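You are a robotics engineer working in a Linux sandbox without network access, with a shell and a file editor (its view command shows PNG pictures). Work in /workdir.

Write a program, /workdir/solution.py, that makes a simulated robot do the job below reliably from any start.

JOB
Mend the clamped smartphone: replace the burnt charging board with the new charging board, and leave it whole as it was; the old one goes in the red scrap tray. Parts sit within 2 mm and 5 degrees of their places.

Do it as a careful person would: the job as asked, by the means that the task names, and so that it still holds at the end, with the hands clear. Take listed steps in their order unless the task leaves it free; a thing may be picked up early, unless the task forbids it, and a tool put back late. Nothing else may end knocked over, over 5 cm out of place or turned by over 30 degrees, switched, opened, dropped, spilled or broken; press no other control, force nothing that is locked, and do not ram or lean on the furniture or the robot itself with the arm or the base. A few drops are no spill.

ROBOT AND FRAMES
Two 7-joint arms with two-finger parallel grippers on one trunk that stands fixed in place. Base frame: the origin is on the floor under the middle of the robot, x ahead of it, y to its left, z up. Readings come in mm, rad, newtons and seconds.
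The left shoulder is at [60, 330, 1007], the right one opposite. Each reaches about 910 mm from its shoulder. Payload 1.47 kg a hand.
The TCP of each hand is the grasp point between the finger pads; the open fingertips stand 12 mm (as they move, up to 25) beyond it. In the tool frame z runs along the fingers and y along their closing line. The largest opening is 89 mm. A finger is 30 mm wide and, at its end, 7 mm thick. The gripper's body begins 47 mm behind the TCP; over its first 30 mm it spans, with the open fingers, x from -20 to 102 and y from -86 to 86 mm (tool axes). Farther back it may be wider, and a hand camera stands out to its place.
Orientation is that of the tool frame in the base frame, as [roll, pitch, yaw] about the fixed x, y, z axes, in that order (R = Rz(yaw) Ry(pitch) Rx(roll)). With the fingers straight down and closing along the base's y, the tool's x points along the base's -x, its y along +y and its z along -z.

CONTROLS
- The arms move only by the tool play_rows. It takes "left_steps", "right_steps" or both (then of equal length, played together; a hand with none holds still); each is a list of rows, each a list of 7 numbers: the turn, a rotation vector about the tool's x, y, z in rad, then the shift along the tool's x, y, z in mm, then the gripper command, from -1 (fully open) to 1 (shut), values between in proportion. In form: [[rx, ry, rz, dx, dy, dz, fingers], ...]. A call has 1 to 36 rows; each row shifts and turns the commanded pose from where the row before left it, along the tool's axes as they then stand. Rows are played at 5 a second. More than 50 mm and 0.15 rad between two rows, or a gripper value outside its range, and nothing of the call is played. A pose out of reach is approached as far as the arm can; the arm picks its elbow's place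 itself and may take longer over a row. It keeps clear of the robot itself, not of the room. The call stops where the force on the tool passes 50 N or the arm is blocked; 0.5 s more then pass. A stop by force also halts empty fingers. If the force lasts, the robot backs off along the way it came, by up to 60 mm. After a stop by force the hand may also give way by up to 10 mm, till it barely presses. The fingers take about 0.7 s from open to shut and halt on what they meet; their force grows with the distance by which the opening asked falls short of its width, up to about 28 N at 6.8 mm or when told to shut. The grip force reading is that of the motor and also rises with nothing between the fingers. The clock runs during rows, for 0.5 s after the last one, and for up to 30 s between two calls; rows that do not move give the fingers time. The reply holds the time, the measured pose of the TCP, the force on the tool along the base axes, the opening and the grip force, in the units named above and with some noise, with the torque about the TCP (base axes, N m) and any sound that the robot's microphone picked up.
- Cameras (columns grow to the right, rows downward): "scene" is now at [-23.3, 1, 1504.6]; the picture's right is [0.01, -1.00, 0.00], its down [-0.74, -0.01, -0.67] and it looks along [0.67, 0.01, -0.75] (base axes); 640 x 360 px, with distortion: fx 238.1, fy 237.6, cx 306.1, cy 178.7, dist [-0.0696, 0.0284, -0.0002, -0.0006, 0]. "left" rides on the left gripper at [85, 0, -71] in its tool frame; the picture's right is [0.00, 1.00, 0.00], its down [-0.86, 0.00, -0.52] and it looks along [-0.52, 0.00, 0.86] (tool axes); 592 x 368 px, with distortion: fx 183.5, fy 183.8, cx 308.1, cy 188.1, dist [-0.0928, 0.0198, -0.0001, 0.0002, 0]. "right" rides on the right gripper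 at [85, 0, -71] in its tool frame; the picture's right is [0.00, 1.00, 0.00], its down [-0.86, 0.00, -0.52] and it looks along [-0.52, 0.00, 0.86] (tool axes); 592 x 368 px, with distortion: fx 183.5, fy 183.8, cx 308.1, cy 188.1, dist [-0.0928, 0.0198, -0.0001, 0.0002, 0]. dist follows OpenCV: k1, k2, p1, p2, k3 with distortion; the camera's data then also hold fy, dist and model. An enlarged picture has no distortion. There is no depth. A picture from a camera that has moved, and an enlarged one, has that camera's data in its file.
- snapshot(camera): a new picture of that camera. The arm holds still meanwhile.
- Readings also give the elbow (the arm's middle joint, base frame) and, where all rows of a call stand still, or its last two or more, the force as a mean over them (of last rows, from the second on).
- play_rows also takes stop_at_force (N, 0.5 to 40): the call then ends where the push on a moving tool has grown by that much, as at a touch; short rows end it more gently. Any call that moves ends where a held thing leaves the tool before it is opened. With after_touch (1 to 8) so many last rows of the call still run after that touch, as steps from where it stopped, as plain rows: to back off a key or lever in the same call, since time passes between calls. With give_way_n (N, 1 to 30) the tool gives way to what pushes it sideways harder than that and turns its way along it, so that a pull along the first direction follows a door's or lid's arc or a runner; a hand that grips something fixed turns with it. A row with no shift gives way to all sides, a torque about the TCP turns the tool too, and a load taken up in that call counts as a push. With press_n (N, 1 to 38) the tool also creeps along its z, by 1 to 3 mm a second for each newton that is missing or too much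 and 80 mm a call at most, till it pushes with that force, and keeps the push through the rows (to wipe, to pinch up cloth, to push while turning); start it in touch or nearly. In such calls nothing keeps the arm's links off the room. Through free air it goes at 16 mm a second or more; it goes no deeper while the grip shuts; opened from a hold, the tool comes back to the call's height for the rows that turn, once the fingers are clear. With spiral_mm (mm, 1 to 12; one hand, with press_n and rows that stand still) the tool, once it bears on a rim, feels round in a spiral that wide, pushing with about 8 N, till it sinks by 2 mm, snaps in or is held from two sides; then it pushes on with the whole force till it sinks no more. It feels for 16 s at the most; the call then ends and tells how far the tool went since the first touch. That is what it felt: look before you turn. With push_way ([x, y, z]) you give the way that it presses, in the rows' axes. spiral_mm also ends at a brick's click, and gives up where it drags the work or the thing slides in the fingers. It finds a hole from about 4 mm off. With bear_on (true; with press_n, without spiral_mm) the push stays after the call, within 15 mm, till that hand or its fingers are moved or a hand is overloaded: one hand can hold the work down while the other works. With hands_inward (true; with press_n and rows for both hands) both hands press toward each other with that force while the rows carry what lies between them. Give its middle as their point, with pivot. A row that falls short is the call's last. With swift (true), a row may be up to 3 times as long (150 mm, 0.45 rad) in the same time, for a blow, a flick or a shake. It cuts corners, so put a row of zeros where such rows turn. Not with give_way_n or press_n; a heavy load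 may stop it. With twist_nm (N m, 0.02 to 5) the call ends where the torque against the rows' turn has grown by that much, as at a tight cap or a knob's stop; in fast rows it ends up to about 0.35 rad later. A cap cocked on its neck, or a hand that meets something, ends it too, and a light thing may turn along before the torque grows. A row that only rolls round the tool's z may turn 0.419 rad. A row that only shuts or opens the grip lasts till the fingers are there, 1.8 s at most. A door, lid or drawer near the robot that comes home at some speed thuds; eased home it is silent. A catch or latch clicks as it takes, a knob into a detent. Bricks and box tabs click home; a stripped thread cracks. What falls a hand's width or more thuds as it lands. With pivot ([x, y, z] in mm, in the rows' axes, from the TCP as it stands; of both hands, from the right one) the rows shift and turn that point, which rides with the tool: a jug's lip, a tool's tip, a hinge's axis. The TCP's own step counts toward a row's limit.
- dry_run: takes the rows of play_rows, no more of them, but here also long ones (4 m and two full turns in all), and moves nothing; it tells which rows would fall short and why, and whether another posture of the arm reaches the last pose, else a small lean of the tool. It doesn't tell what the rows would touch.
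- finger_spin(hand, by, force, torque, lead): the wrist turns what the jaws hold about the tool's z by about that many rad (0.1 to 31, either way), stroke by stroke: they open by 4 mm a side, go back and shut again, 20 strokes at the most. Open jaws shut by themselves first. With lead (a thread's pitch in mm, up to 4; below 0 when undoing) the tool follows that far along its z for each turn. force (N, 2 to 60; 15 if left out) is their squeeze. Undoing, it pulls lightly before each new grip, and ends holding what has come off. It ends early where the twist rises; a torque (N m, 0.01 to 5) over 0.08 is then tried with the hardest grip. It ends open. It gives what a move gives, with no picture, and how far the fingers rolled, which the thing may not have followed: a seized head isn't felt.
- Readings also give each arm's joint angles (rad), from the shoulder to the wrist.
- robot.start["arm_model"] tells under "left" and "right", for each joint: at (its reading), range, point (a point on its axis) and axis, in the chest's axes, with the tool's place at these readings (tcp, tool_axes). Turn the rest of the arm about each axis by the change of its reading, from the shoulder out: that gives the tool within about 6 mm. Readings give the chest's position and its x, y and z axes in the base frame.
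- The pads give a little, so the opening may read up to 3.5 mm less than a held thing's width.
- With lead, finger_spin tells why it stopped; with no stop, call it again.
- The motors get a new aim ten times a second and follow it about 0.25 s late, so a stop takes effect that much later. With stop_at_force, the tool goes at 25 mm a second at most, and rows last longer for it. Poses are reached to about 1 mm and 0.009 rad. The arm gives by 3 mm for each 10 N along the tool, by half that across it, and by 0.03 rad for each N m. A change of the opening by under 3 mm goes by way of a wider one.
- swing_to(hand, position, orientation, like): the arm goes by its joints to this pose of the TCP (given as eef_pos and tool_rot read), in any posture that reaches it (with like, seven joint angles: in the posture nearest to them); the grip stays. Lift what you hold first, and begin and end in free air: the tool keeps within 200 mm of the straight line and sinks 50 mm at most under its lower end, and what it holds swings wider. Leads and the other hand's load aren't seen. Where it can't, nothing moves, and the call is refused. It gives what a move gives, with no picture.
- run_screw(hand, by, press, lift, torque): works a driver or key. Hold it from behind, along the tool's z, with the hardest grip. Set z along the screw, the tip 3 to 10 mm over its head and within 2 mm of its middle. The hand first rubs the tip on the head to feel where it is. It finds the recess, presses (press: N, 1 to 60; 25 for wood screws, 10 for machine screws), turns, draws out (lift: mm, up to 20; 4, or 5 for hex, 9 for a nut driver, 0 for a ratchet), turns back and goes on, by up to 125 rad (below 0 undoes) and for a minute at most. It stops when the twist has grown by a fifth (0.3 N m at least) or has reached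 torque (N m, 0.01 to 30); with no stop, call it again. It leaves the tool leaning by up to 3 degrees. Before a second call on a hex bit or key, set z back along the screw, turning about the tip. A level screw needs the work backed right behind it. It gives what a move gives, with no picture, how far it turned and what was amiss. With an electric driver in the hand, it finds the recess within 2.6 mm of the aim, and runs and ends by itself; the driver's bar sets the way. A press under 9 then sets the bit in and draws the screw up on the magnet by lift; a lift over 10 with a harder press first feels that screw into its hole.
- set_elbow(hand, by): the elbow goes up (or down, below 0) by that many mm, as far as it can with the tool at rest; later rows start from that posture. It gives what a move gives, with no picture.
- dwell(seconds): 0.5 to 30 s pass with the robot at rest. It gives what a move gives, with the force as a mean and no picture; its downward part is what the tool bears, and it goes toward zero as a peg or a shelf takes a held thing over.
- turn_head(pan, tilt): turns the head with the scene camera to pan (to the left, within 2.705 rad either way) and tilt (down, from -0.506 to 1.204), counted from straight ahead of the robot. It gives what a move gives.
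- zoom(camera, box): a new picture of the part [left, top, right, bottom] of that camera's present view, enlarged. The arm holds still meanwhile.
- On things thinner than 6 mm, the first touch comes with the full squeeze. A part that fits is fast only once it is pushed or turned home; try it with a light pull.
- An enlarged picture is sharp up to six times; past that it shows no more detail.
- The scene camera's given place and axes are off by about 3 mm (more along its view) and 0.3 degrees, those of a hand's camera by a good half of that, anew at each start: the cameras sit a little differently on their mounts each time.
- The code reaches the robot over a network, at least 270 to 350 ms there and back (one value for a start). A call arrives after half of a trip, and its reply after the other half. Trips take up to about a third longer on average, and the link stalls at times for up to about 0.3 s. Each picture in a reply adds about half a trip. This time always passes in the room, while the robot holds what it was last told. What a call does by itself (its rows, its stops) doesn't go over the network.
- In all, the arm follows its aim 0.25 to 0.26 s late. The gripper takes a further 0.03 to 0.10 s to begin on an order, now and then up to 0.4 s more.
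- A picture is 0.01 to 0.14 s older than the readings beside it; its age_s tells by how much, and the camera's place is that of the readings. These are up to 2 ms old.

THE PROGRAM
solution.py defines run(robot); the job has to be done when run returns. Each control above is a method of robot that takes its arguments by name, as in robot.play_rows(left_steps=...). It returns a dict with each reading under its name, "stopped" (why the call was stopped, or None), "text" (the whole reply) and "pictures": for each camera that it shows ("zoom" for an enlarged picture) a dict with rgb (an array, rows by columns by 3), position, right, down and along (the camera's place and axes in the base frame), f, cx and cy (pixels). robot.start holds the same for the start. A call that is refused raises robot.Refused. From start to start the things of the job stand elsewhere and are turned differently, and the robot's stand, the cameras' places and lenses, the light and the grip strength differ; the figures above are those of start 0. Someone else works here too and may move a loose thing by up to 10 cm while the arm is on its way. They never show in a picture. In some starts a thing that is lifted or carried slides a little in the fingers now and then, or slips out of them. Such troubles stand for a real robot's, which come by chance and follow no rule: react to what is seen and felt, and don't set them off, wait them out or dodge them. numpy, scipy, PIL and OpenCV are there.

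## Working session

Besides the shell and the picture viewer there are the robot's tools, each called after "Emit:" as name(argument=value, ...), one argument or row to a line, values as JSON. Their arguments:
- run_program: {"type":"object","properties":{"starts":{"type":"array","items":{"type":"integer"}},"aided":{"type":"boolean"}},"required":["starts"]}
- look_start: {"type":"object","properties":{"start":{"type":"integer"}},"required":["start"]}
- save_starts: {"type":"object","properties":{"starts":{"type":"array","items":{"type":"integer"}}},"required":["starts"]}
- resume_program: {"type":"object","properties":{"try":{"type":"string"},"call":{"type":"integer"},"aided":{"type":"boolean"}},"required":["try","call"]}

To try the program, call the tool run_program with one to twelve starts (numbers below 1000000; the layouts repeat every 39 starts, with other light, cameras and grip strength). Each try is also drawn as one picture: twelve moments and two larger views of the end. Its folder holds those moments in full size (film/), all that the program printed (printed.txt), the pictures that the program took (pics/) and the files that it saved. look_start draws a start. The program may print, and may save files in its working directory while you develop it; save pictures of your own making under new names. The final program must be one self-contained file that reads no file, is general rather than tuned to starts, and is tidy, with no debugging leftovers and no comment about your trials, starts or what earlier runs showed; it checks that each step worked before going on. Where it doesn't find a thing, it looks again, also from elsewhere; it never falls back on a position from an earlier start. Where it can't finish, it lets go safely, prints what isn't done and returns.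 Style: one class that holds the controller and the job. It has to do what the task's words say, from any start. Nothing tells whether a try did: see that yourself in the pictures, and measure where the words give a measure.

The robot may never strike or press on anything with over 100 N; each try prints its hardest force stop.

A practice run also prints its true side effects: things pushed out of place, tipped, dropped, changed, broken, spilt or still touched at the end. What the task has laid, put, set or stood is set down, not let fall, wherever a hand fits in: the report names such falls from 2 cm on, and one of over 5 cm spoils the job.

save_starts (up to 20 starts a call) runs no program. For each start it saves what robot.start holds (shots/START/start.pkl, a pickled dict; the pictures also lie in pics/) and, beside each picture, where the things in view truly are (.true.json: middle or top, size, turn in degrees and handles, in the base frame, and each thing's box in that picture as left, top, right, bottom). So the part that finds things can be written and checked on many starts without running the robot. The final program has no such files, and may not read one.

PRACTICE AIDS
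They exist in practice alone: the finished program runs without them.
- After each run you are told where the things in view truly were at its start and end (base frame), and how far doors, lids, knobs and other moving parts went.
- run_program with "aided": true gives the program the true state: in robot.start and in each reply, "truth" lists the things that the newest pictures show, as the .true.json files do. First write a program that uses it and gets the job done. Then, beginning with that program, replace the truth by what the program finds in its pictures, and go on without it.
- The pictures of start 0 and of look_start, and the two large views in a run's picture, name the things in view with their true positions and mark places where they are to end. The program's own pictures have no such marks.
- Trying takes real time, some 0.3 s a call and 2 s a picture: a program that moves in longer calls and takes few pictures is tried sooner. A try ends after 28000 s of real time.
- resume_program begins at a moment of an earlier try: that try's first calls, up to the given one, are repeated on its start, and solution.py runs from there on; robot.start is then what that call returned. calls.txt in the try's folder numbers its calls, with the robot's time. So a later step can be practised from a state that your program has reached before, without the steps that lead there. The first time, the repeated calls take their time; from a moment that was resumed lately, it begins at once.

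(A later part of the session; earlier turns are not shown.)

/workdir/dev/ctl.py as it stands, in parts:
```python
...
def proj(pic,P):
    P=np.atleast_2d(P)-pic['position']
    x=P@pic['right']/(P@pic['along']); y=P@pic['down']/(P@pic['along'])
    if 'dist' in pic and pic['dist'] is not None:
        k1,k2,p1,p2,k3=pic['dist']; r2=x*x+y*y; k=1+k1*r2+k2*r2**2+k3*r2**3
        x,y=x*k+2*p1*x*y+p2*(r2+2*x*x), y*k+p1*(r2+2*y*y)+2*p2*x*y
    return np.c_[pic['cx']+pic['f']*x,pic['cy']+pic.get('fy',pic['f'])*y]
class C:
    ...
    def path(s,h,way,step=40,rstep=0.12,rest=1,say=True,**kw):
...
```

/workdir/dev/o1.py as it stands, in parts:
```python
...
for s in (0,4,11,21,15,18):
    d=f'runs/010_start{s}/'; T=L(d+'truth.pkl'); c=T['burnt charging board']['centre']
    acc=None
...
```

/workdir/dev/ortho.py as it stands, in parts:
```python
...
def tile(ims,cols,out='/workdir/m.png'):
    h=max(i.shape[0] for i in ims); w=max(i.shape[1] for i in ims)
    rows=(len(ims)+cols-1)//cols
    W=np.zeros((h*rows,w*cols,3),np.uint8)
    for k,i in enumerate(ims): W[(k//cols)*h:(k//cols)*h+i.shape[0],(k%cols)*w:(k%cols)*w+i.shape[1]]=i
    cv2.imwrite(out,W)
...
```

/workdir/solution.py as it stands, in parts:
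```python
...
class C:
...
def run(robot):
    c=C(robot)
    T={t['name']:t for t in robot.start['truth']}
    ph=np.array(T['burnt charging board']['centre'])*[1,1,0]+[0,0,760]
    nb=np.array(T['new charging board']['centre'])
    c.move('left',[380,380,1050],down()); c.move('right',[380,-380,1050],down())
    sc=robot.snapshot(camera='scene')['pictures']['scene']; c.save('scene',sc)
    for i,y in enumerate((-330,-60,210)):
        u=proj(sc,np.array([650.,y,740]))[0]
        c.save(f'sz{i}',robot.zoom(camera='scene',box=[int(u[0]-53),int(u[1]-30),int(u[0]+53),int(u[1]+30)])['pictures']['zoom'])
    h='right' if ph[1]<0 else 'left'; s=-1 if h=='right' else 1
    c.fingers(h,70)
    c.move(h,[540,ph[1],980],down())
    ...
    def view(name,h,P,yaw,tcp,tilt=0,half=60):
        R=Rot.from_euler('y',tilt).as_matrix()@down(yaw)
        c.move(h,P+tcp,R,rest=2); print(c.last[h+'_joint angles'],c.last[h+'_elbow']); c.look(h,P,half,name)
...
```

View /workdir/m.png

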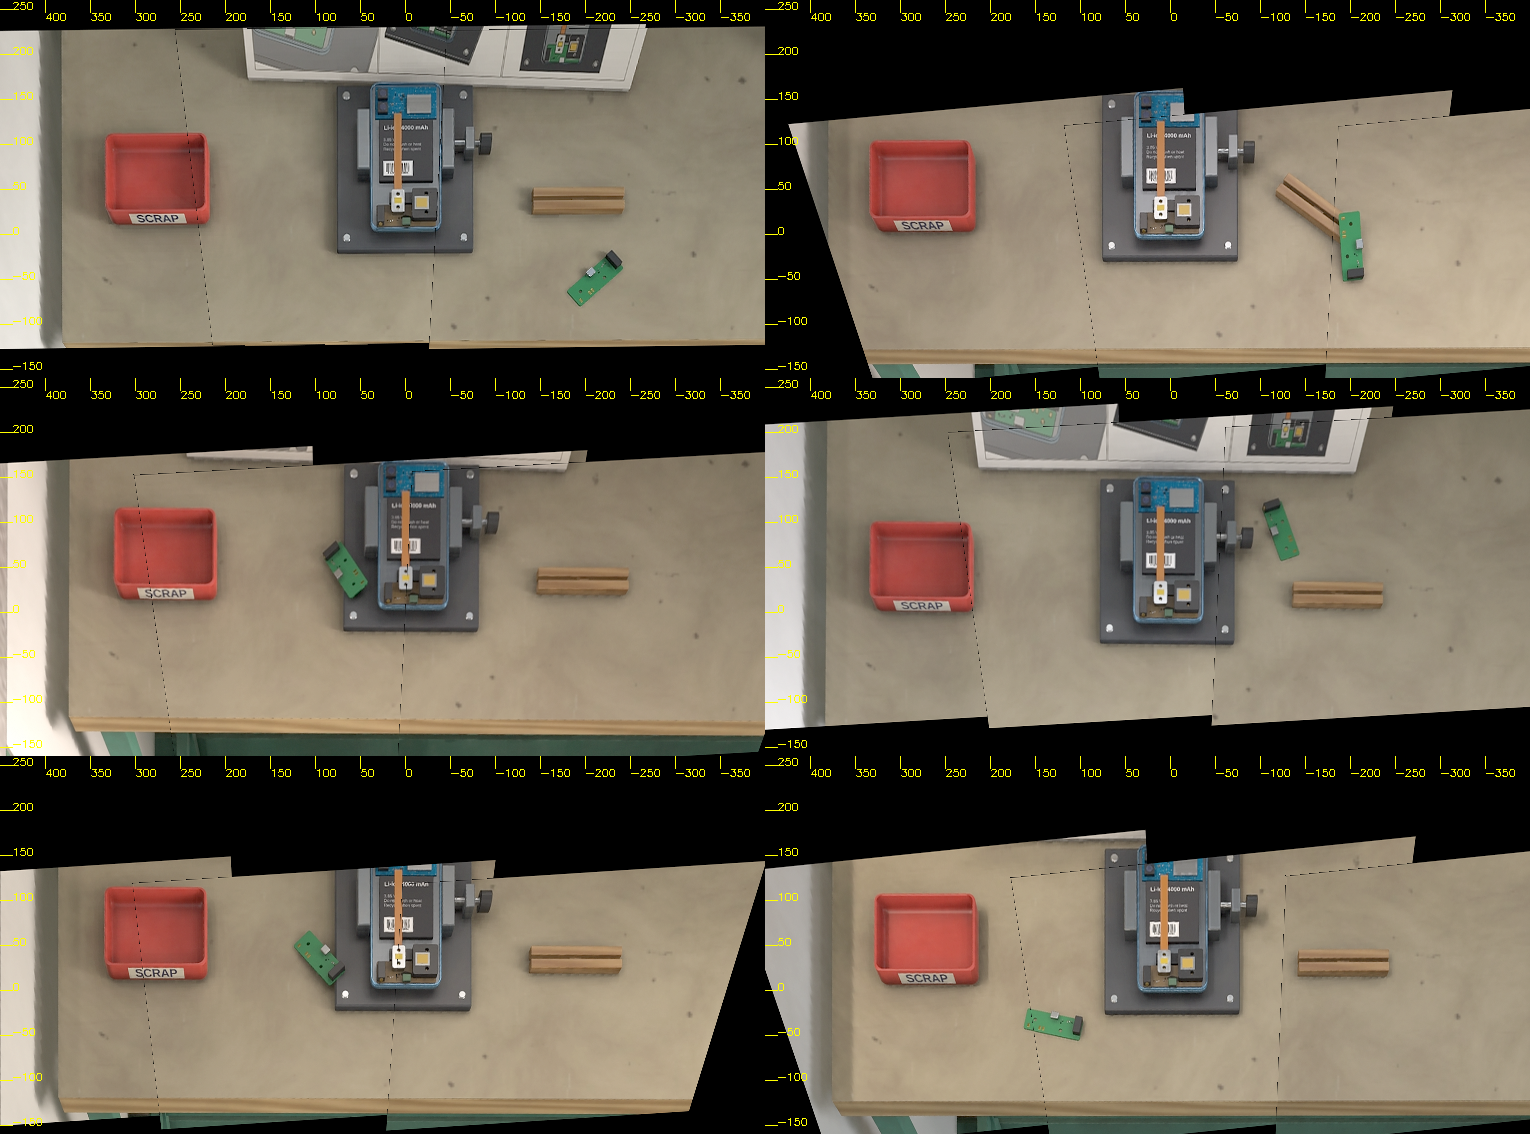

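```bash
mkdir -p /workdir/src && cd /workdir && cat > src/a_geometry.py <<'E'
"""Replace the burnt charging board of the clamped phone.

Lengths are in mm and poses are 4 x 4 matrices in the robot's base frame. Every part is described
in the phone's own frame as it sits there (origin: middle of the board's underside, x towards the
battery, z up), so a part is home when its pose equals the phone's.
"""
import itertools
from types import SimpleNamespace as Record

import cv2
import numpy as np
from scipy.spatial.transform import Rotation

# ---------------------------------------------------------------- geometry


def frame(position=(0, 0, 0), turn=(0, 0, 0)):
    """The pose with this position and rotation vector."""
    pose = np.eye(4)
    pose[:3, :3] = Rotation.from_rotvec(turn).as_matrix()
    pose[:3, 3] = position
    return pose


def flat(position, yaw=0.0):
    return frame(position, (0, 0, yaw))


def downward(position, yaw=0.0):
    """A tool pose with the fingers straight down; at yaw 0 they close along y."""
    return flat(position, yaw) @ frame(turn=(0, np.pi, 0))


def inverse(pose):
    return np.linalg.inv(pose)


def apply(pose, points):
    return np.asarray(points, float) @ pose[:3, :3].T + pose[:3, 3]


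def raised(pose, height):
    return frame((0, 0, height)) @ pose


def nudged(pose, step, about=(0, 0, 0)):
    """The pose shifted by step[:3] and turned by step[3:] about one of its points, in its own axes."""
    about = np.asarray(about, float)
    return pose @ frame(about + step[:3], step[3:]) @ frame(-about)


def turn_between(first, second):
    return Rotation.from_matrix(first[:3, :3].T @ second[:3, :3]).as_rotvec()


def yaw_of(pose):
    return np.arctan2(-pose[0, 1], pose[1, 1])


def lean_of(pose):
    return np.arccos(min(1.0, abs(pose[2, 2])))


def box(x0, x1, y0, y1, z0, z1):
    return np.array([[x0, y0, z0], [x1, y1, z1]], float)


def box_points(solid, spacing):
    """A grid of points on the faces of a box."""
    axes = [np.linspace(a, b, int(np.ceil((b - a) / spacing)) + 1) for a, b in solid.T]
    points = np.stack(np.meshgrid(*axes), -1).reshape(-1, 3)
    return points[((points == solid[0]) | (points == solid[1])).any(1)]


def box_distance(solid, points):
    """Distance of the points from a box, below zero inside it."""
    out = np.maximum(solid[0] - points, points - solid[1])
    return np.linalg.norm(np.maximum(out, 0), axis=1) + np.minimum(out.max(1), 0)


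def hidden_by(solid, points, eye):
    """Which of the points a box hides from the eye."""
    way = eye - points
    way = way / np.linalg.norm(way, axis=1, keepdims=True) + 1e-9
    first, second = (solid[0] - points) / way, (solid[1] - points) / way
    enter, leave = np.minimum(first, second).max(1), np.maximum(first, second).min(1)
    return leave - np.maximum(enter, 0) > 0.6


E
cat > src/b_parts.py <<'E'
# ---------------------------------------------------------------- the things of the job

YELLOW, GREEN, BROWN, LIGHT, RED = range(5)


def outline(x0, x1, y0, y1, top, colour, sign=1, radius=0.3, bottom=None, hole=False):
    """Points round a rounded rectangle whose material has more (sign 1) or less (-1) of a colour
    than what lies beside it. A row holds x, y, top, bottom, the wall's normal, colour and sign."""
    corners = np.array([[x1, y1], [x0, y1], [x0, y0], [x1, y0]]) - radius * np.array([[1, 1], [-1, 1], [-1, -1], [1, -1]])
    spacing = max(0.7, (x1 - x0 + y1 - y0) / 70)
    rows = []
    for k, (start, end) in enumerate(zip(corners, np.roll(corners, -1, 0))):
        arc, side = int(radius * 1.8 / spacing), int(np.linalg.norm(end - start) / spacing)
        places = [(start, (k + (i + 0.5) / arc) * np.pi / 2) for i in range(arc)]
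        places += [(start + (end - start) * (i + 0.5) / side, (k + 1) * np.pi / 2) for i in range(side)]
        for point, angle in places:
            normal = np.array([np.cos(angle), np.sin(angle)])
            rows.append([*(point + radius * normal), top, top if bottom is None else bottom,
                         *(-normal if hole else normal), colour, sign])
    return np.array(rows)


def bore(x, y, radius, top, colour, sign=1, bottom=None):
    return outline(x - radius, x + radius, y - radius, y + radius, top, colour, sign, radius, bottom, hole=True)


def board_edges(colour):
    return np.vstack([
        outline(-11.5, 11.5, -32, 32, 1, colour, radius=2, bottom=0),
        outline(-11, 6.7, 24, 31.6, 6, colour, -1, bottom=1),
        outline(-12.2, -4.8, -4.5, 4.5, 3.6, colour, -1, radius=1, bottom=1),
        bore(5, 8.5, 1.9, 1, colour, bottom=0), bore(-1, -21.5, 1.9, 1, colour, bottom=0)])


RINGER_PATCH = outline(4, 14, -22.5, -11, 6.6, YELLOW)
RINGER_PLATE = outline(2, 16, -24.5, -9, 6.4, LIGHT)
RINGER_BODY = outline(-7, 25, -33, -6, 6, LIGHT, -1, radius=2, bottom=1)
CLIP_PATCH = outline(9, 15, 4.5, 12.5, 5.9, YELLOW)
CLIP_BODY = outline(0, 24, 1.5, 15.5, 5.5, LIGHT, radius=2)
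CLIP_HOLES = [bore(x, 8.5, 1.9, 5.5, LIGHT) for x in (5, 19)]
E
cat > src/c_vision.py <<'E'
# ---------------------------------------------------------------- vision

FAINTEST_EDGE = np.array([0.05, 0.05, 0.04, 0.15, 0.05])


def colour_maps(rgb):
    """How yellow, green, brown, light and red each pixel is."""
    r, g, b = cv2.split(cv2.GaussianBlur(rgb.astype(np.float32), (0, 0), 0.8))
    total = r + g + b + 40
    return [(np.minimum(r, g) - b) / total, (g - np.maximum(r, b)) / total, (r - b) / total,
            np.log(total), (r - 2 * g) / total]


def make_view(picture, hand=None, fingers=()):
    """A picture with its camera's pose and the fingers (pose, box) that may hide things in it."""
    camera = frame(picture['position'])
    camera[:3, :3] = Rotation.from_matrix(np.transpose([picture[k] for k in ('right', 'down', 'along')])).as_matrix()
    return Record(rgb=picture['rgb'], maps=colour_maps(picture['rgb']), f=picture['f'], hand=hand, fingers=fingers,
                  middle=np.array([picture['cx'], picture['cy']]), stated=camera, camera=camera)


def pixels(view, points, camera=None):
    camera = view.camera if camera is None else camera
    local = (points - camera[:3, 3]) @ camera[:3, :3]
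    return view.middle + view.f * local[..., :2] / local[..., 2:]


def on_plane(view, places, height):
    """Where the rays through these pixels meet a level plane."""
    places = np.asarray(places, float)
    rays = np.concatenate([(places - view.middle) / view.f, np.ones_like(places[..., :1])], -1) @ view.camera[:3, :3].T
    return view.camera[:3, 3] + rays * (height - view.camera[2, 3]) / rays[..., 2:]


def sample(image, places):
    return cv2.remap(image, places.astype(np.float32), None, cv2.INTER_LINEAR, borderMode=cv2.BORDER_REPLICATE)


def match_edges(view, shape, pose, reach, covers=()):
    """Look for the shape's visible edges up to reach mm from where the pose puts them."""
    eye = view.camera[:3, 3]
    local_eye = apply(inverse(pose), eye)
    edges = shape.edges
    facing = ((local_eye[:2] - edges[:, :2]) * edges[:, 4:6]).sum(1) > 0
    points = np.c_[edges[:, :2], np.where(facing, edges[:, 3], edges[:, 2])]
    world = apply(pose, points)
    places = pixels(view, world)
    seen = ((places > 3) & (places < np.array(view.rgb.shape[1::-1]) - 4)).all(1)
    for where, solid in [(pose, s) for s in shape.solids] + list(view.fingers) + list(covers):
        seen &= ~hidden_by(solid, apply(inverse(where), world), apply(inverse(where), eye))
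    edges, points, world, places = edges[seen], points[seen], world[seen], places[seen]
    scale = view.f / np.linalg.norm(apply(pose, shape.centre) - eye)
    along = pixels(view, world + np.c_[-edges[:, 5], edges[:, 4], 0 * edges[:, 0]] @ pose[:3, :3].T) - places
    normals = np.c_[-along[:, 1], along[:, 0]] / np.linalg.norm(along, axis=1, keepdims=True)
    half = int(np.ceil(reach * scale)) + 1
    steps = np.arange(-half - 2, half + 3)
    profiles = np.zeros((len(edges), len(steps)))
    for colour in np.unique(edges[:, 6]).astype(int):
        rows = edges[:, 6] == colour
        profiles[rows] = sample(view.maps[colour], places[rows, None] + steps[:, None] * normals[rows, None])
        profiles[rows] *= edges[rows, 7:] / FAINTEST_EDGE[colour]
    drop = profiles[:, :-4] + profiles[:, 1:-3] - profiles[:, 3:-1] - profiles[:, 4:]
    best = 1 + np.argmax((drop * (1 - 0.4 * (steps[2:-2] / half) ** 2))[:, 1:-1], 1)
    before, peak, after = (drop[np.arange(len(best)), best + k] for k in (-1, 0, 1))
    offset = best - half + np.clip((after - before) / np.maximum(2 * (2 * peak - before - after), 1e-6), -1, 1)
    found = peak > 1.3
    return Record(view=view, points=points[found], normals=normals[found], scale=scale, tried=len(edges),
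                  places=(places + offset[:, None] * normals)[found], edges=edges[found])


def edge_errors(match, pose, camera=None):
    return ((pixels(match.view, apply(pose, match.points), camera) - match.places) * match.normals).sum(1) / match.scale


def solve(errors, values, spread, tolerance, rounds=2):
    """Robust least squares for values that are expected within spread of zero."""
    for _ in range(rounds):
        now = errors(values)
        slopes = np.transpose([(errors(values + 1e-4 * unit) - now) / 1e-4 for unit in np.eye(len(values))])
        weights = 1 / (1 + (now / tolerance) ** 2) ** 2 / 0.3 ** 2
        values = values - np.linalg.solve(slopes.T @ (slopes * weights[:, None]) + np.diag(spread ** -2.0),
                                          slopes.T @ (weights * now) + values / spread ** 2)
    return values


def fit_pose(views, shape, guess, spread, reach=3.0, covers=()):
    """Fit the shape's edges to the views. Gives the pose and the share of edges that bear it out."""
    def errors(step):
        pose = nudged(guess, step, shape.centre)
        return np.concatenate([edge_errors(match, pose) for match in matches])

    step = np.zeros(6)
    for width in np.geomspace(reach, 0.6, 5):
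        matches = [match_edges(view, shape, nudged(guess, step, shape.centre), width, covers) for view in views]
        step = solve(errors, step, np.asarray(spread, float), 0.6 * width)
    pose = nudged(guess, step, shape.centre)
    shares = [(abs(edge_errors(m, pose)) < max(0.3, 0.7 / m.scale)).sum() / max(m.tried, 0.25 * len(shape.edges)) for m in matches]
    return Record(pose=pose, share=min(shares), matches=matches)


def blobs(view, colour, level):
    """The outlines, in pixels, of the regions that have more of a colour than this level."""
    mask = cv2.morphologyEx((view.maps[colour] > level).astype(np.uint8), cv2.MORPH_OPEN, np.ones((2, 2)))
    return [c[:, 0] for c in cv2.findContours(mask, cv2.RETR_EXTERNAL, cv2.CHAIN_APPROX_NONE)[0] if len(c) > 8]


def footprint(view, contour, height):
    """Middle, (width, length) and the long side's direction of a blob that lies at this height."""
    corners = cv2.boxPoints(cv2.minAreaRect(on_plane(view, contour, height)[:, :2].astype(np.float32)))
    short, long = sorted([corners[1] - corners[0], corners[2] - corners[1]], key=np.linalg.norm)
    return np.append(corners.mean(0), height), np.linalg.norm([short, long], axis=1), np.arctan2(long[1], long[0])
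E
cat > dev/t1.py <<'E'
import sys,pickle,time
src=''.join(open(f'/workdir/src/{n}.py').read() for n in('a_geometry','b_parts','c_vision')); exec(src)
np.set_printoptions(suppress=True,precision=2,linewidth=200)
def L(f): return pickle.load(open(f,'rb'))
PH=Record(edges=np.vstack([RINGER_PATCH,RINGER_PLATE,CLIP_PATCH]),solids=[],centre=np.array([10,-5,6.]))
def phone_guesses(v,z):
    F=[footprint(v,c,z) for c in blobs(v,YELLOW,0.2)]
    F=[f for f in F if 3<f[1][0] and f[1][1]<16]
    for a,b in itertools.permutations(F,2):
        d=b[0]-a[0]
        if abs(np.linalg.norm(d)-25.4)<4 and a[1].prod()>b[1].prod():
            yield flat(a[0],np.arctan2(d[1],d[0])-np.arctan2(25.25,3))@frame((-9,16.75,-6.6))
def calib(s,use=range(6),show=False):
    d=f'/workdir/runs/010_start{s}/'; views=[make_view(L(d+f'c{i}.pkl')) for i in use]
    fits=[]
    for v in views:
        fs=[fit_pose([v],PH,g,[5,5,8,.01,.01,.2],2) for g in phone_guesses(v,766.6)]
        if fs:
            f=max(fs,key=lambda f:f.share)
            if f.share>0.6: fits.append(f)
    g=fits[0].pose; ms=[f.matches[0] for f in fits]
    def err(x):
        p=nudged(g,x[:6],PH.centre); return np.concatenate([edge_errors(m,p,nudged(m.view.stated,x[6:])) for m in ms])
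    sp=np.array([20,20,20,.002,.002,.2,4,4,4,.005,.005,.005]); x=np.zeros(12)
    for tol in(20,1,.3): x=solve(err,x,sp,tol,3)
    p=nudged(g,x[:6],PH.centre)
    for v in views: v.camera=nudged(v.stated,x[6:])
    T=L(d+'truth.pkl')['burnt charging board']['centre']
    if show: print(s,len(fits),np.array([f.share for f in fits]),'pos',p[:3,3]-[T[0],T[1],760],'yaw %.4f'%yaw_of(p),'mount',x[6:9],x[9:]*1000,'rms %.3f'%err(x).std())
    return p,x[6:],[m.view for m in ms]
S=[0,2,4,6,11,15,18,19,21,24,29,37]
if __name__=='__main__':
    t=time.time()
    for s in S: calib(s,show=True)
    print(time.time()-t)
E
python dev/t1.py
```

```text
0 5 [1. 1. 1. 1. 1.] pos [ 0.12 -0.12  0.38] yaw -0.0005 mount [ 1.55 -3.74 -2.26] [-1.8  -0.85  4.26] rms 0.056
2 1 [1.] pos [-0.22  0.85  0.59] yaw 0.0038 mount [ 0.  0. -0.] [ 0.46 -0.91 -0.55] rms 0.046
4 2 [1. 1.] pos [-0.08  1.4  -0.44] yaw 0.0046 mount [-1.38 -0.93 -0.56] [-1.65 -1.32 -0.72] rms 0.069
6 6 [1.   1.   0.99 1.   1.   1.  ] pos [ 0.04 -0.17  0.55] yaw 0.0022 mount [-0.32  0.8   1.76] [ 1.   -0.1  -4.73] rms 0.100
11 6 [1.   1.   0.99 1.   1.   1.  ] pos [0.47 0.73 0.72] yaw 0.0041 mount [ 1.3  -0.27  3.45] [-1.45  2.45 -3.54] rms 0.087Traceback (most recent call last):
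  File "/workdir/dev/t1.py", line 34, in <module>
    for s in S: calib(s,show=True)
                ~~~~~^^^^^^^^^^^^^
  File "/workdir/dev/t1.py", line 21, in calib
    g=fits[0].pose; ms=[f.matches[0] for f in fits]
      ~~~~^^^
IndexError: list index out of range
```

```bash
cd /workdir && cat > dev/t2.py <<'E'
import sys;sys.path.insert(0,'dev')
from t1 import *
from ortho import tile
ims=[]
for s in (2,4,15,24):
    for n in('c1','c3','sz1'):
        v=make_view(L(f'runs/010_start{s}/{n}.pkl'))
        ims.append(cv2.resize(cv2.applyColorMap(np.clip(v.maps[0]/0.4*255,0,255).astype(np.uint8),cv2.COLORMAP_TURBO),None,fx=.7,fy=.7))
tile(ims,3)
E
python dev/t2.py
```

```text
(no output)
```

View /workdir/m.png

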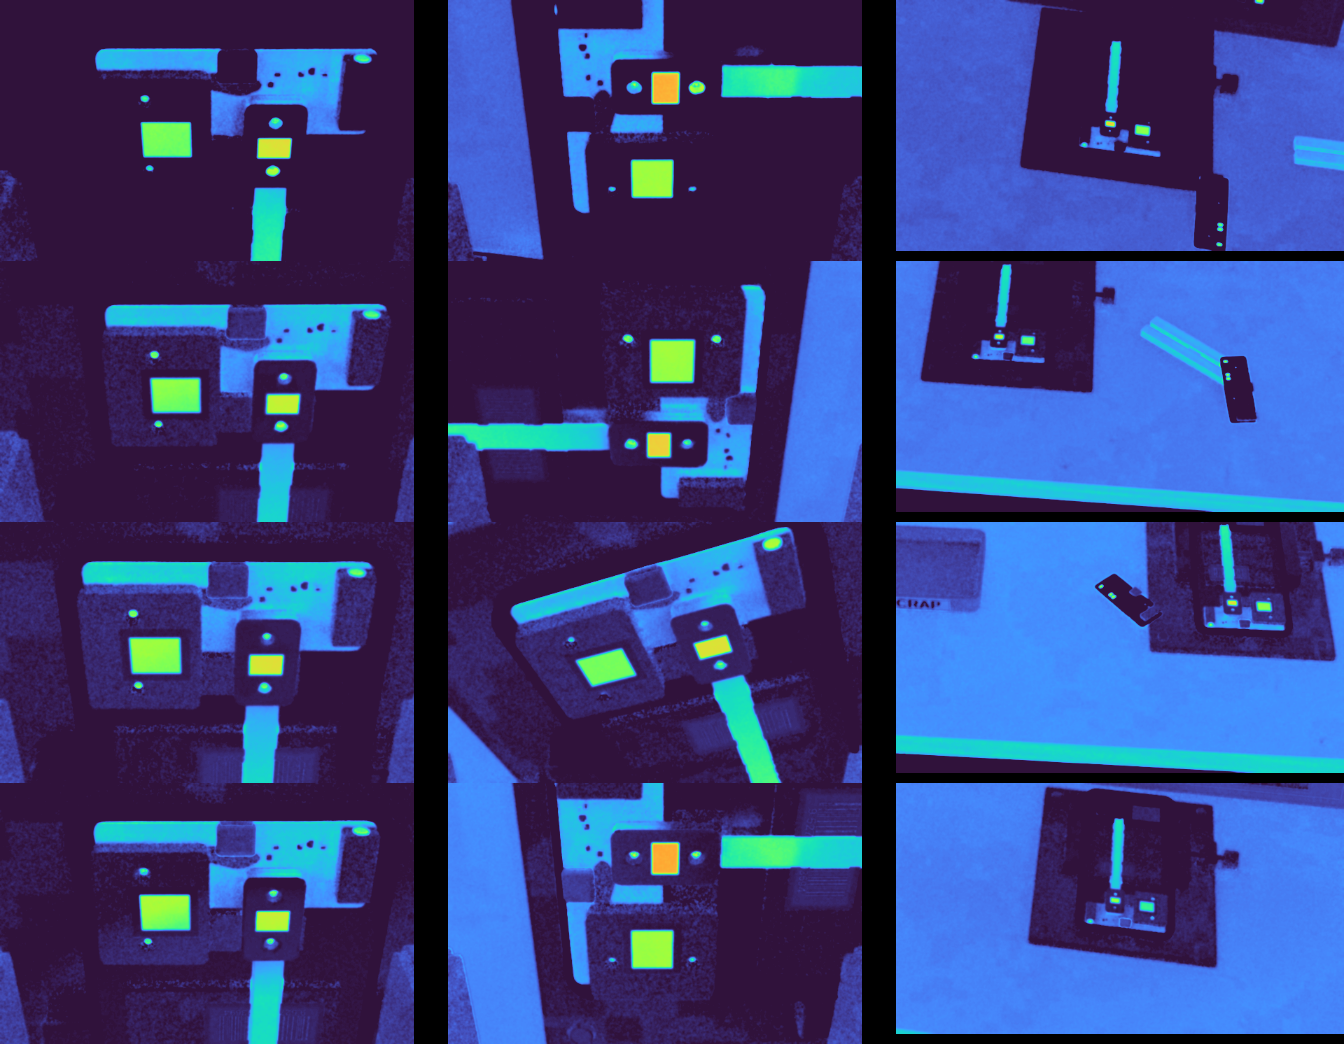

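```bash
cd /workdir && sed -i 's/blobs(v,YELLOW,0.2)/blobs(v,YELLOW,0.12)/' dev/t1.py && python dev/t1.py && cat > dev/t3.py <<'E'
import sys;sys.path.insert(0,'dev')
from t1 import *
from scipy.optimize import least_squares
D={s:calib(s) for s in S if s!=15}
def refine(name,args,kw,items,reach=0.9):
    # items: (view,pose)
    p=np.array(args[:5],float)
    for it in range(3):
        sh=Record(edges=outline(*p,*args[5:],**kw),solids=[],centre=np.array([(p[0]+p[1])/2,(p[2]+p[3])/2,p[4]]))
        ms=[(match_edges(v,sh,po,reach),po) for v,po in items]
        def err(d):
            out=[]
            for m,po in ms:
                q=m.points.copy(); n=m.edges[:,4:6]*(-1 if kw.get('hole') else 1)
                q[:,0]+=np.where(n[:,0]<0,d[0],d[1]); q[:,1]+=np.where(n[:,1]<0,d[2],d[3]); q[:,2]+=d[4]*(q[:,2]==p[4])
                out.append(((pixels(m.view,apply(po,q))-m.places)*m.normals).sum(1)/m.scale)
            return np.concatenate(out)
        d=solve(err,np.zeros(5),np.ones(5),0.3,5); p+=d
    e=err(d); print(name,p,'mad %.3f'%np.median(abs(e)),'found %.2f'%(len(e)/sum(m.tried for m,_ in ms)),'in %.2f'%((abs(e)<.3).sum()/sum(m.tried for m,_ in ms)))
if __name__=='__main__':
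    items=[(v,D[s][0]) for s in D for v in D[s][2]]
    refine('rpatch',(4,14,-22.5,-11,6.6,YELLOW),{},items)
    refine('rplate',(2,16,-24.5,-9,6.4,LIGHT),{},items)
    refine('cpatch',(9,15,4.5,12.5,5.9,YELLOW),{},items)
    refine('cbody',(0,24,1.5,15.5,5.5,LIGHT),dict(radius=2),items)
    refine('flex',(20,60,4.5,12.5,3.1,BROWN),{},items)
    refine('rbody',(-7,25,-33,-6,6,LIGHT,-1),dict(radius=2,bottom=1),items)
    for x in(5,19): refine('chole',(x-1.9,x+1.9,6.6,10.4,5.5,LIGHT),dict(radius=1.7,hole=True),items)
    for x in(-1,19): refine('rhole',(x-1.9,x+1.9,-23.4,-19.6,6,LIGHT),dict(radius=1.7,hole=True),items)
E
python dev/t3.py
```

```text
0 6 [1.   1.   0.97 1.   1.   1.  ] pos [ 0.1  -0.08  1.7 ] yaw -0.0007 mount [ 1.45 -3.07 -3.38] [-1.75 -0.36  4.42] rms 0.119
2 6 [1.   1.   0.99 1.   1.   1.  ] pos [0.75 0.43 1.29] yaw -0.0030 mount [ 1.11  0.03 -1.14] [ 3.76 -6.06  2.75] rms 0.107
4 6 [0.98 0.96 1.   1.   1.   1.  ] pos [-0.12  1.33 -0.88] yaw 0.0028 mount [-1.86 -1.04 -0.73] [-1.87  2.32  2.19] rms 0.116
6 6 [1.   1.   0.99 1.   1.   1.  ] pos [ 0.04 -0.17  0.55] yaw 0.0022 mount [-0.32  0.8   1.76] [ 1.   -0.1  -4.73] rms 0.100
11 6 [1.   1.   0.99 1.   1.   1.  ] pos [0.47 0.73 0.72] yaw 0.0041 mount [ 1.3  -0.27  3.45] [-1.45  2.45 -3.54] rms 0.087
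15 6 [0.96 0.96 0.99 1.   0.99 0.98] pos [-0.23  0.85  2.02] yaw -0.0076 mount [1.85 0.66 0.66] [ 1.29 -1.26  5.48] rms 0.105
18 6 [1.   1.   0.99 1.   1.   1.  ] pos [0.07 1.01 1.23] yaw -0.0012 mount [ 1.68  1.24 -1.31] [-0.89 -1.13 -1.72] rms 0.083
19 6 [1.   1.   0.99 1.   1.   1.  ] pos [0.2  0.45 1.02] yaw 0.0020 mount [ 0.35  2.35 -3.5 ] [ 3.75  0.02 -0.04] rms 0.101
21 6 [1.   1.   0.99 1.   1.   1.  ] pos [-0.29  0.44  1.21] yaw -0.0044 mount [ 0.13  1.19 -1.43] [1.01 1.26 6.23] rms 0.074
24 6 [1.   1.   0.98 1.   1.   1.  ] pos [-0.31  0.76  0.06] yaw -0.0038 mount [ 0.84 -0.25 -1.04] [-1.77 -2.33  4.91] rms 0.095
29 6 [1.   1.   0.99 1.   1.   1.  ] pos [0.03 0.35 1.24] yaw 0.0065 mount [-0.88  1.47 -3.42] [-0.12  0.14 -6.41] rms 0.093
37 6 [1.   1.   0.98 1.   1.   1.  ] pos [0.03 0.09 0.7 ] yaw 0.0014 mount [-1.08 -1.3   0.  ] [-2.95  0.8   1.44] rms 0.075
3.6272330284118652
rpatch [  3.96  14.   -22.52 -11.     6.57] mad 0.039 found 1.00 in 0.99
rplate [  1.98  16.06 -24.54  -8.94   6.4 ] mad 0.043 found 1.00 in 0.98
cpatch [ 9.02 14.97  4.53 12.46  5.92] mad 0.050 found 1.00 in 0.99
cbody [-0.03 24.05  1.4  15.59  5.7 ] mad 0.061 found 1.00 in 0.98
flex [19.34 61.05  4.27 12.57  2.94] mad 0.142 found 0.77 in 0.65
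rbody [ -6.88  25.1  -33.54  -6.5    5.98] mad 0.114 found 0.77 in 0.65
chole [ 3.24  6.78  6.78 10.22  5.68] mad 0.064 found 1.00 in 0.98
chole [17.19 20.74  6.79 10.2   5.66] mad 0.074 found 1.00 in 0.94
rhole [ -2.88   0.83 -23.34 -19.72   6.3 ] mad 0.108 found 1.00 in 0.82
rhole [ 17.23  20.77 -23.38 -19.66   6.31] mad 0.111 found 1.00 in 0.79
```

```bash
cd /workdir && cat > dev/t4.py <<'E'
import sys;sys.path.insert(0,'dev')
from t1 import *
def cal2(s,use=range(6),fsp=0.02,ksp=1e-6):
    d=f'/workdir/runs/010_start{s}/'; pics=[L(d+f'c{i}.pkl') for i in use]; views=[make_view(p) for p in pics]
    fits=[max([fit_pose([v],PH,g,[5,5,8,.01,.01,.2],2) for g in phone_guesses(v,766.6)],key=lambda f:f.share) for v in views]
    g=fits[0].pose; ms=[f.matches[0] for f in fits]; f0=[v.f for v in views]
    def errs(x):
        p=nudged(g,x[:6],PH.centre); out=[]
        for m,f in zip(ms,f0):
            m.view.f=f*(1+x[12]); out.append(edge_errors(m,p,nudged(m.view.stated,x[6:12])))
        return out
    err=lambda x:np.concatenate(errs(x))
    sp=np.array([20,20,20,.002,.002,.2,4,4,4,.005,.005,.005,fsp]); x=np.zeros(13)
    for tol in(20,1,.3): x=solve(err,x,sp,tol,3)
    p=nudged(g,x[:6],PH.centre)
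    T=L(d+'truth.pkl')['burnt charging board']['centre']
    off=[np.linalg.lstsq(m.normals,e,rcond=None)[0] for m,e in zip(ms,errs(x))]
    print(s,'pos',p[:3,3]-[T[0],T[1],760],'yaw %.4f'%yaw_of(p),'mount',x[6:9],x[9:12]*1000,'f %.4f'%x[12],'rms %.3f'%err(x).std(),np.array(off).ravel())
    return pics
if __name__=='__main__':
  for s in S: pics=cal2(s)
  print([p['age_s'] for p in pics])
  for p in pics:
    t,R=p['tcp']; print(R.T@(p['position']-t), (R.T@p['along'])*1000, (R.T@p['right'])*1000)
E
python dev/t4.py
```

```text
0 pos [ 0.1  -0.08  1.72] yaw -0.0007 mount [ 1.45 -3.01 -3.83] [-1.49 -0.38  4.37] f 0.0035 rms 0.120 [ 0.02  0.    0.06  0.04 -0.28 -0.03 -0.01 -0.03 -0.01 -0.05  0.06  0.02]
2 pos [0.75 0.43 1.29] yaw -0.0030 mount [ 1.11  0.01 -1.03] [ 3.69 -6.05  2.77] f -0.0008 rms 0.107 [ 0.   -0.    0.03 -0.01 -0.31 -0.02  0.04  0.03  0.03 -0.06 -0.02  0.05]
4 pos [-0.09  1.34 -0.93] yaw 0.0026 mount [-1.94 -1.18  0.28] [-2.71  2.89  2.35] f -0.0088 rms 0.116 [-0.    0.    0.21 -0.06 -0.07 -0.   -0.08  0.07 -0.03 -0.04  0.1   0.04]
6 pos [ 0.04 -0.17  0.59] yaw 0.0023 mount [-0.3   0.9   1.07] [ 1.51 -0.25 -4.86] f 0.0057 rms 0.099 [ 0.02  0.01  0.09  0.04 -0.02 -0.02 -0.06 -0.09 -0.03  0.06  0.1  -0.03]
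11 pos [0.46 0.74 0.79] yaw 0.0042 mount [ 1.33 -0.13  2.53] [-0.75  2.22 -3.71] f 0.0074 rms 0.087 [ 0.01  0.    0.02  0.03 -0.01 -0.02 -0.01 -0.02 -0.02 -0.02  0.07  0.  ]
15 pos [-0.23  0.84  2.04] yaw -0.0077 mount [1.82 0.65 1.21] [ 1.12 -1.09  5.52] f -0.0037 rms 0.105 [-0.02 -0.01 -0.05  0.01  0.01 -0.02 -0.06  0.04  0.04 -0.01 -0.03 -0.03]
18 pos [0.07 1.01 1.27] yaw -0.0011 mount [ 1.7   1.32 -1.93] [-0.49 -1.27 -1.81] f 0.0049 rms 0.083 [ 0.01  0.   -0.02  0.06 -0.01 -0.02  0.   -0.05 -0.05 -0.05  0.07  0.02]
19 pos [0.19 0.45 0.94] yaw 0.0018 mount [ 0.31  2.14 -2.2 ] [2.81 0.32 0.08] f -0.0096 rms 0.098 [-0.02 -0.02 -0.    0.04  0.12 -0.02 -0.12  0.07 -0.03  0.03  0.04 -0.11]
21 pos [-0.29  0.44  1.19] yaw -0.0045 mount [ 0.13  1.14 -1.12] [0.8  1.27 6.27] f -0.0024 rms 0.073 [-0.   -0.01 -0.04  0.02  0.11 -0.01 -0.03  0.01 -0.02  0.02  0.03 -0.04]
24 pos [-0.31  0.76  0.07] yaw -0.0038 mount [ 0.85 -0.22 -1.29] [-1.62 -2.4   4.85] f 0.0020 rms 0.095 [ 0.    0.   -0.03  0.03  0.03 -0.03 -0.   -0.09 -0.03  0.01  0.07  0.01]
29 pos [0.02 0.35 1.25] yaw 0.0065 mount [-0.88  1.52 -3.74] [ 0.14  0.15 -6.48] f 0.0025 rms 0.093 [-0.   -0.01 -0.08  0.   -0.02 -0.04  0.1   0.02  0.   -0.12 -0.02  0.08]
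37 pos [0.03 0.09 0.7 ] yaw 0.0014 mount [-1.08 -1.3  -0.06] [-2.91  0.8   1.43] f 0.0004 rms 0.075 [ 0.   -0.01 -0.03 -0.02  0.04 -0.   -0.01  0.06  0.01 -0.   -0.03 -0.02]
[0.014, 0.039, 0.045, 0.02, 0.028, 0.033]
[ 85.26  -0.76 -71.67] [-516.99    1.36  855.94] [   0.51 1000.     -1.21]
[ 85.16  -0.36 -71.57] [-517.09    1.16  855.94] [   0.01 1000.     -1.51]
[ 84.99  -0.45 -71.68] [-518.09    0.82  855.37] [   0.83 1000.     -0.51]
[ 84.76  -0.04 -71.77] [-516.39    0.88  856.33] [   0.4  1000.     -0.79]
[ 84.56   0.16 -71.47] [-516.19    0.68  856.43] [   0.1  1000.     -0.79]
[ 84.82   0.77 -71.63] [-516.83   -0.28  856.07] [  0.53 999.97   0.61]
```

```bash
cd /workdir && cat > dev/t5.py <<'E'
import sys;sys.path.insert(0,'dev')
from t3 import *
from ortho import tile
JACK=box(-11,6.7,24,31.6,1,6); USB=box(-12.2,-4.8,-4.5,4.5,1,3.6)
B=Record(edges=board_edges(GREEN),solids=[JACK,USB],centre=np.array([0,0,1.]))
def draw(v,f,m):
    im=cv2.resize(v.rgb[:,:,::-1],None,fx=1,fy=1)
    e=edge_errors(m,f.pose)
    for p,k in zip(pixels(v,apply(f.pose,m.points)),e): cv2.circle(im,tuple(np.round(p).astype(int)),1,(0,255,255) if abs(k)<.3 else (0,0,255),-1)
    return im
items=[];ims=[]
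for s in D:
    d=f'runs/010_start{s}/'; T=L(d+'truth.pkl'); t=T['new charging board']
    same=(t['centre'][1]<0)==(T['burnt charging board']['centre'][1]<0)
    if not same: print(s,'other hand'); continue
    vs=[make_view(L(d+f'n{i}.pkl')) for i in range(3)]
    for v in vs: v.camera=nudged(v.stated,D[s][1])
    v=vs[0]; fits=[]
    for c in blobs(v,GREEN,0.08):
        mid,size,ang=footprint(v,c,744)
        if size[1]>40:
            for k in(0,1): fits.append(fit_pose([v],B,flat(mid,ang+np.pi/2+k*np.pi),[5,5,8,.25,.25,.2],5))
    f=max(fits,key=lambda f:f.share); g=fit_pose(vs,B,f.pose,[5,5,8,.25,.25,.2],3)
    print(s,np.array([f.share for f in fits]),'single',f.pose[:3,3],'%.1f'%np.degrees(lean_of(f.pose)),'multi %.2f'%g.share,g.pose[:3,3],'%.1f %.1f'%(np.degrees(lean_of(g.pose)),np.degrees(yaw_of(g.pose))),apply(g.pose,[-.35,0,3]),t['centre'],t['yaw'],t['tilt'])
    items+=[(v,g.pose) for v in vs]; ims.append(draw(vs[1],g,g.matches[1]))
tile(ims[:6],3)
refine('plate',(-11.5,11.5,-32,32,1,GREEN),dict(radius=2,bottom=0),items)
refine('jack',(-11,6.7,24,31.6,6,GREEN,-1),dict(bottom=1),items)
refine('usb',(-12.2,-4.8,-4.5,4.5,3.6,GREEN,-1),dict(bottom=1,radius=1),items)
for x,y in((5,8.5),(-1,-21.5)): refine('hole',(x-1.9,x+1.9,y-1.9,y+1.9,1,GREEN),dict(radius=1.6,hole=True,bottom=0),items)
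for y in(-10.3,-14.3,-27.3): refine('pad',(5,9,y-1.3,y+1.3,1.1,GREEN,-1),{},items)
E
python dev/t5.py
```

```text
0 [0.38 0.68] single [ 565.   -270.56  742.95] 1.4 multi 0.68 [ 565.59 -270.59  742.  ] 0.4 -138.9 [ 565.84 -270.38  745.  ] [566.0, -270.0, 743.0] 131.0 0
2 [0.25 0.66] single [ 573.4  -134.55  748.27] 6.8 multi 0.66 [ 574.49 -134.55  746.27] 8.5 -90.9 [ 574.05 -134.18  749.23] [573.0, -134.0, 748.0] 179.0 9
4 other hand
6 [0.36 0.7 ] single [ 643.22 -106.62  745.6 ] 7.3 multi 0.58 [ 643.34 -106.67  745.25] 8.5 -39.2 [ 643.04 -106.89  748.25] [643.0, -106.0, 748.0] -129.0 9
11 [0.35 0.65] single [703.89 -36.64 753.28] 20.2 multi 0.30 [705.9  -36.65 750.17] 19.9 -61.6 [705.71 -35.34 752.89] [706.0, -36.0, 752.0] -152.0 20
18 other hand
19 [0.33 0.66] single [ 680.11 -266.67  749.32] 10.7 multi 0.62 [ 680.96 -266.55  747.6 ] 10.1 -82.4 [ 681.43 -266.11  750.55] [681.0, -266.0, 749.0] -173.0 10
21 [0.35 0.76] single [ 724.45 -187.86  741.95] 0.8 multi 0.68 [ 724.73 -187.85  741.54] 0.2 -70.8 [ 724.61 -187.53  744.54] [725.0, -187.0, 743.0] -160.0 0
24 [0.34 0.68] single [ 708.52 -253.86  749.76] 0.5 multi 0.66 [ 709.3  -254.04  748.28] 0.6 -94.4 [ 709.32 -253.66  751.28] [710.0, -254.0, 751.0] 176.0 0
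29 [0.38 0.63] single [655.51 -94.89 749.51] 11.5 multi 0.64 [656.47 -94.86 747.72] 11.1 -140.9 [656.73 -95.22 750.71] [657.0, -95.0, 749.0] 129.0 11
37 [0.79 0.42] single [622.55 -35.07 746.95] 7.6 multi 0.64 [623.04 -34.93 745.86] 8.2 50.2 [622.39 -35.22 748.8 ] [622.0, -35.0, 748.0] -40.0 8
plate [-11.63  11.61 -32.05  32.09   0.8 ] mad 0.075 found 0.84 in 0.81
jack [-10.85   6.78  23.95  31.55   5.92] mad 0.103 found 0.60 in 0.53
usb [-11.72  -4.79  -4.26   4.38   3.74] mad 0.109 found 0.72 in 0.55
hole [ 3.41  6.58  7.44 10.62  0.97] mad 0.145 found 1.00 in 0.86
hole [ -2.58   0.64 -22.6  -19.36   1.1 ] mad 0.127 found 1.00 in 0.87
pad [  4.93   8.99 -11.18  -8.76   0.94] mad 0.080 found 1.00 in 0.91
pad [  4.93   8.99 -15.18 -12.76   0.96] mad 0.084 found 1.00 in 0.91
pad [  4.93   8.99 -28.17 -25.77   1.03] mad 0.083 found 1.00 in 0.92
```

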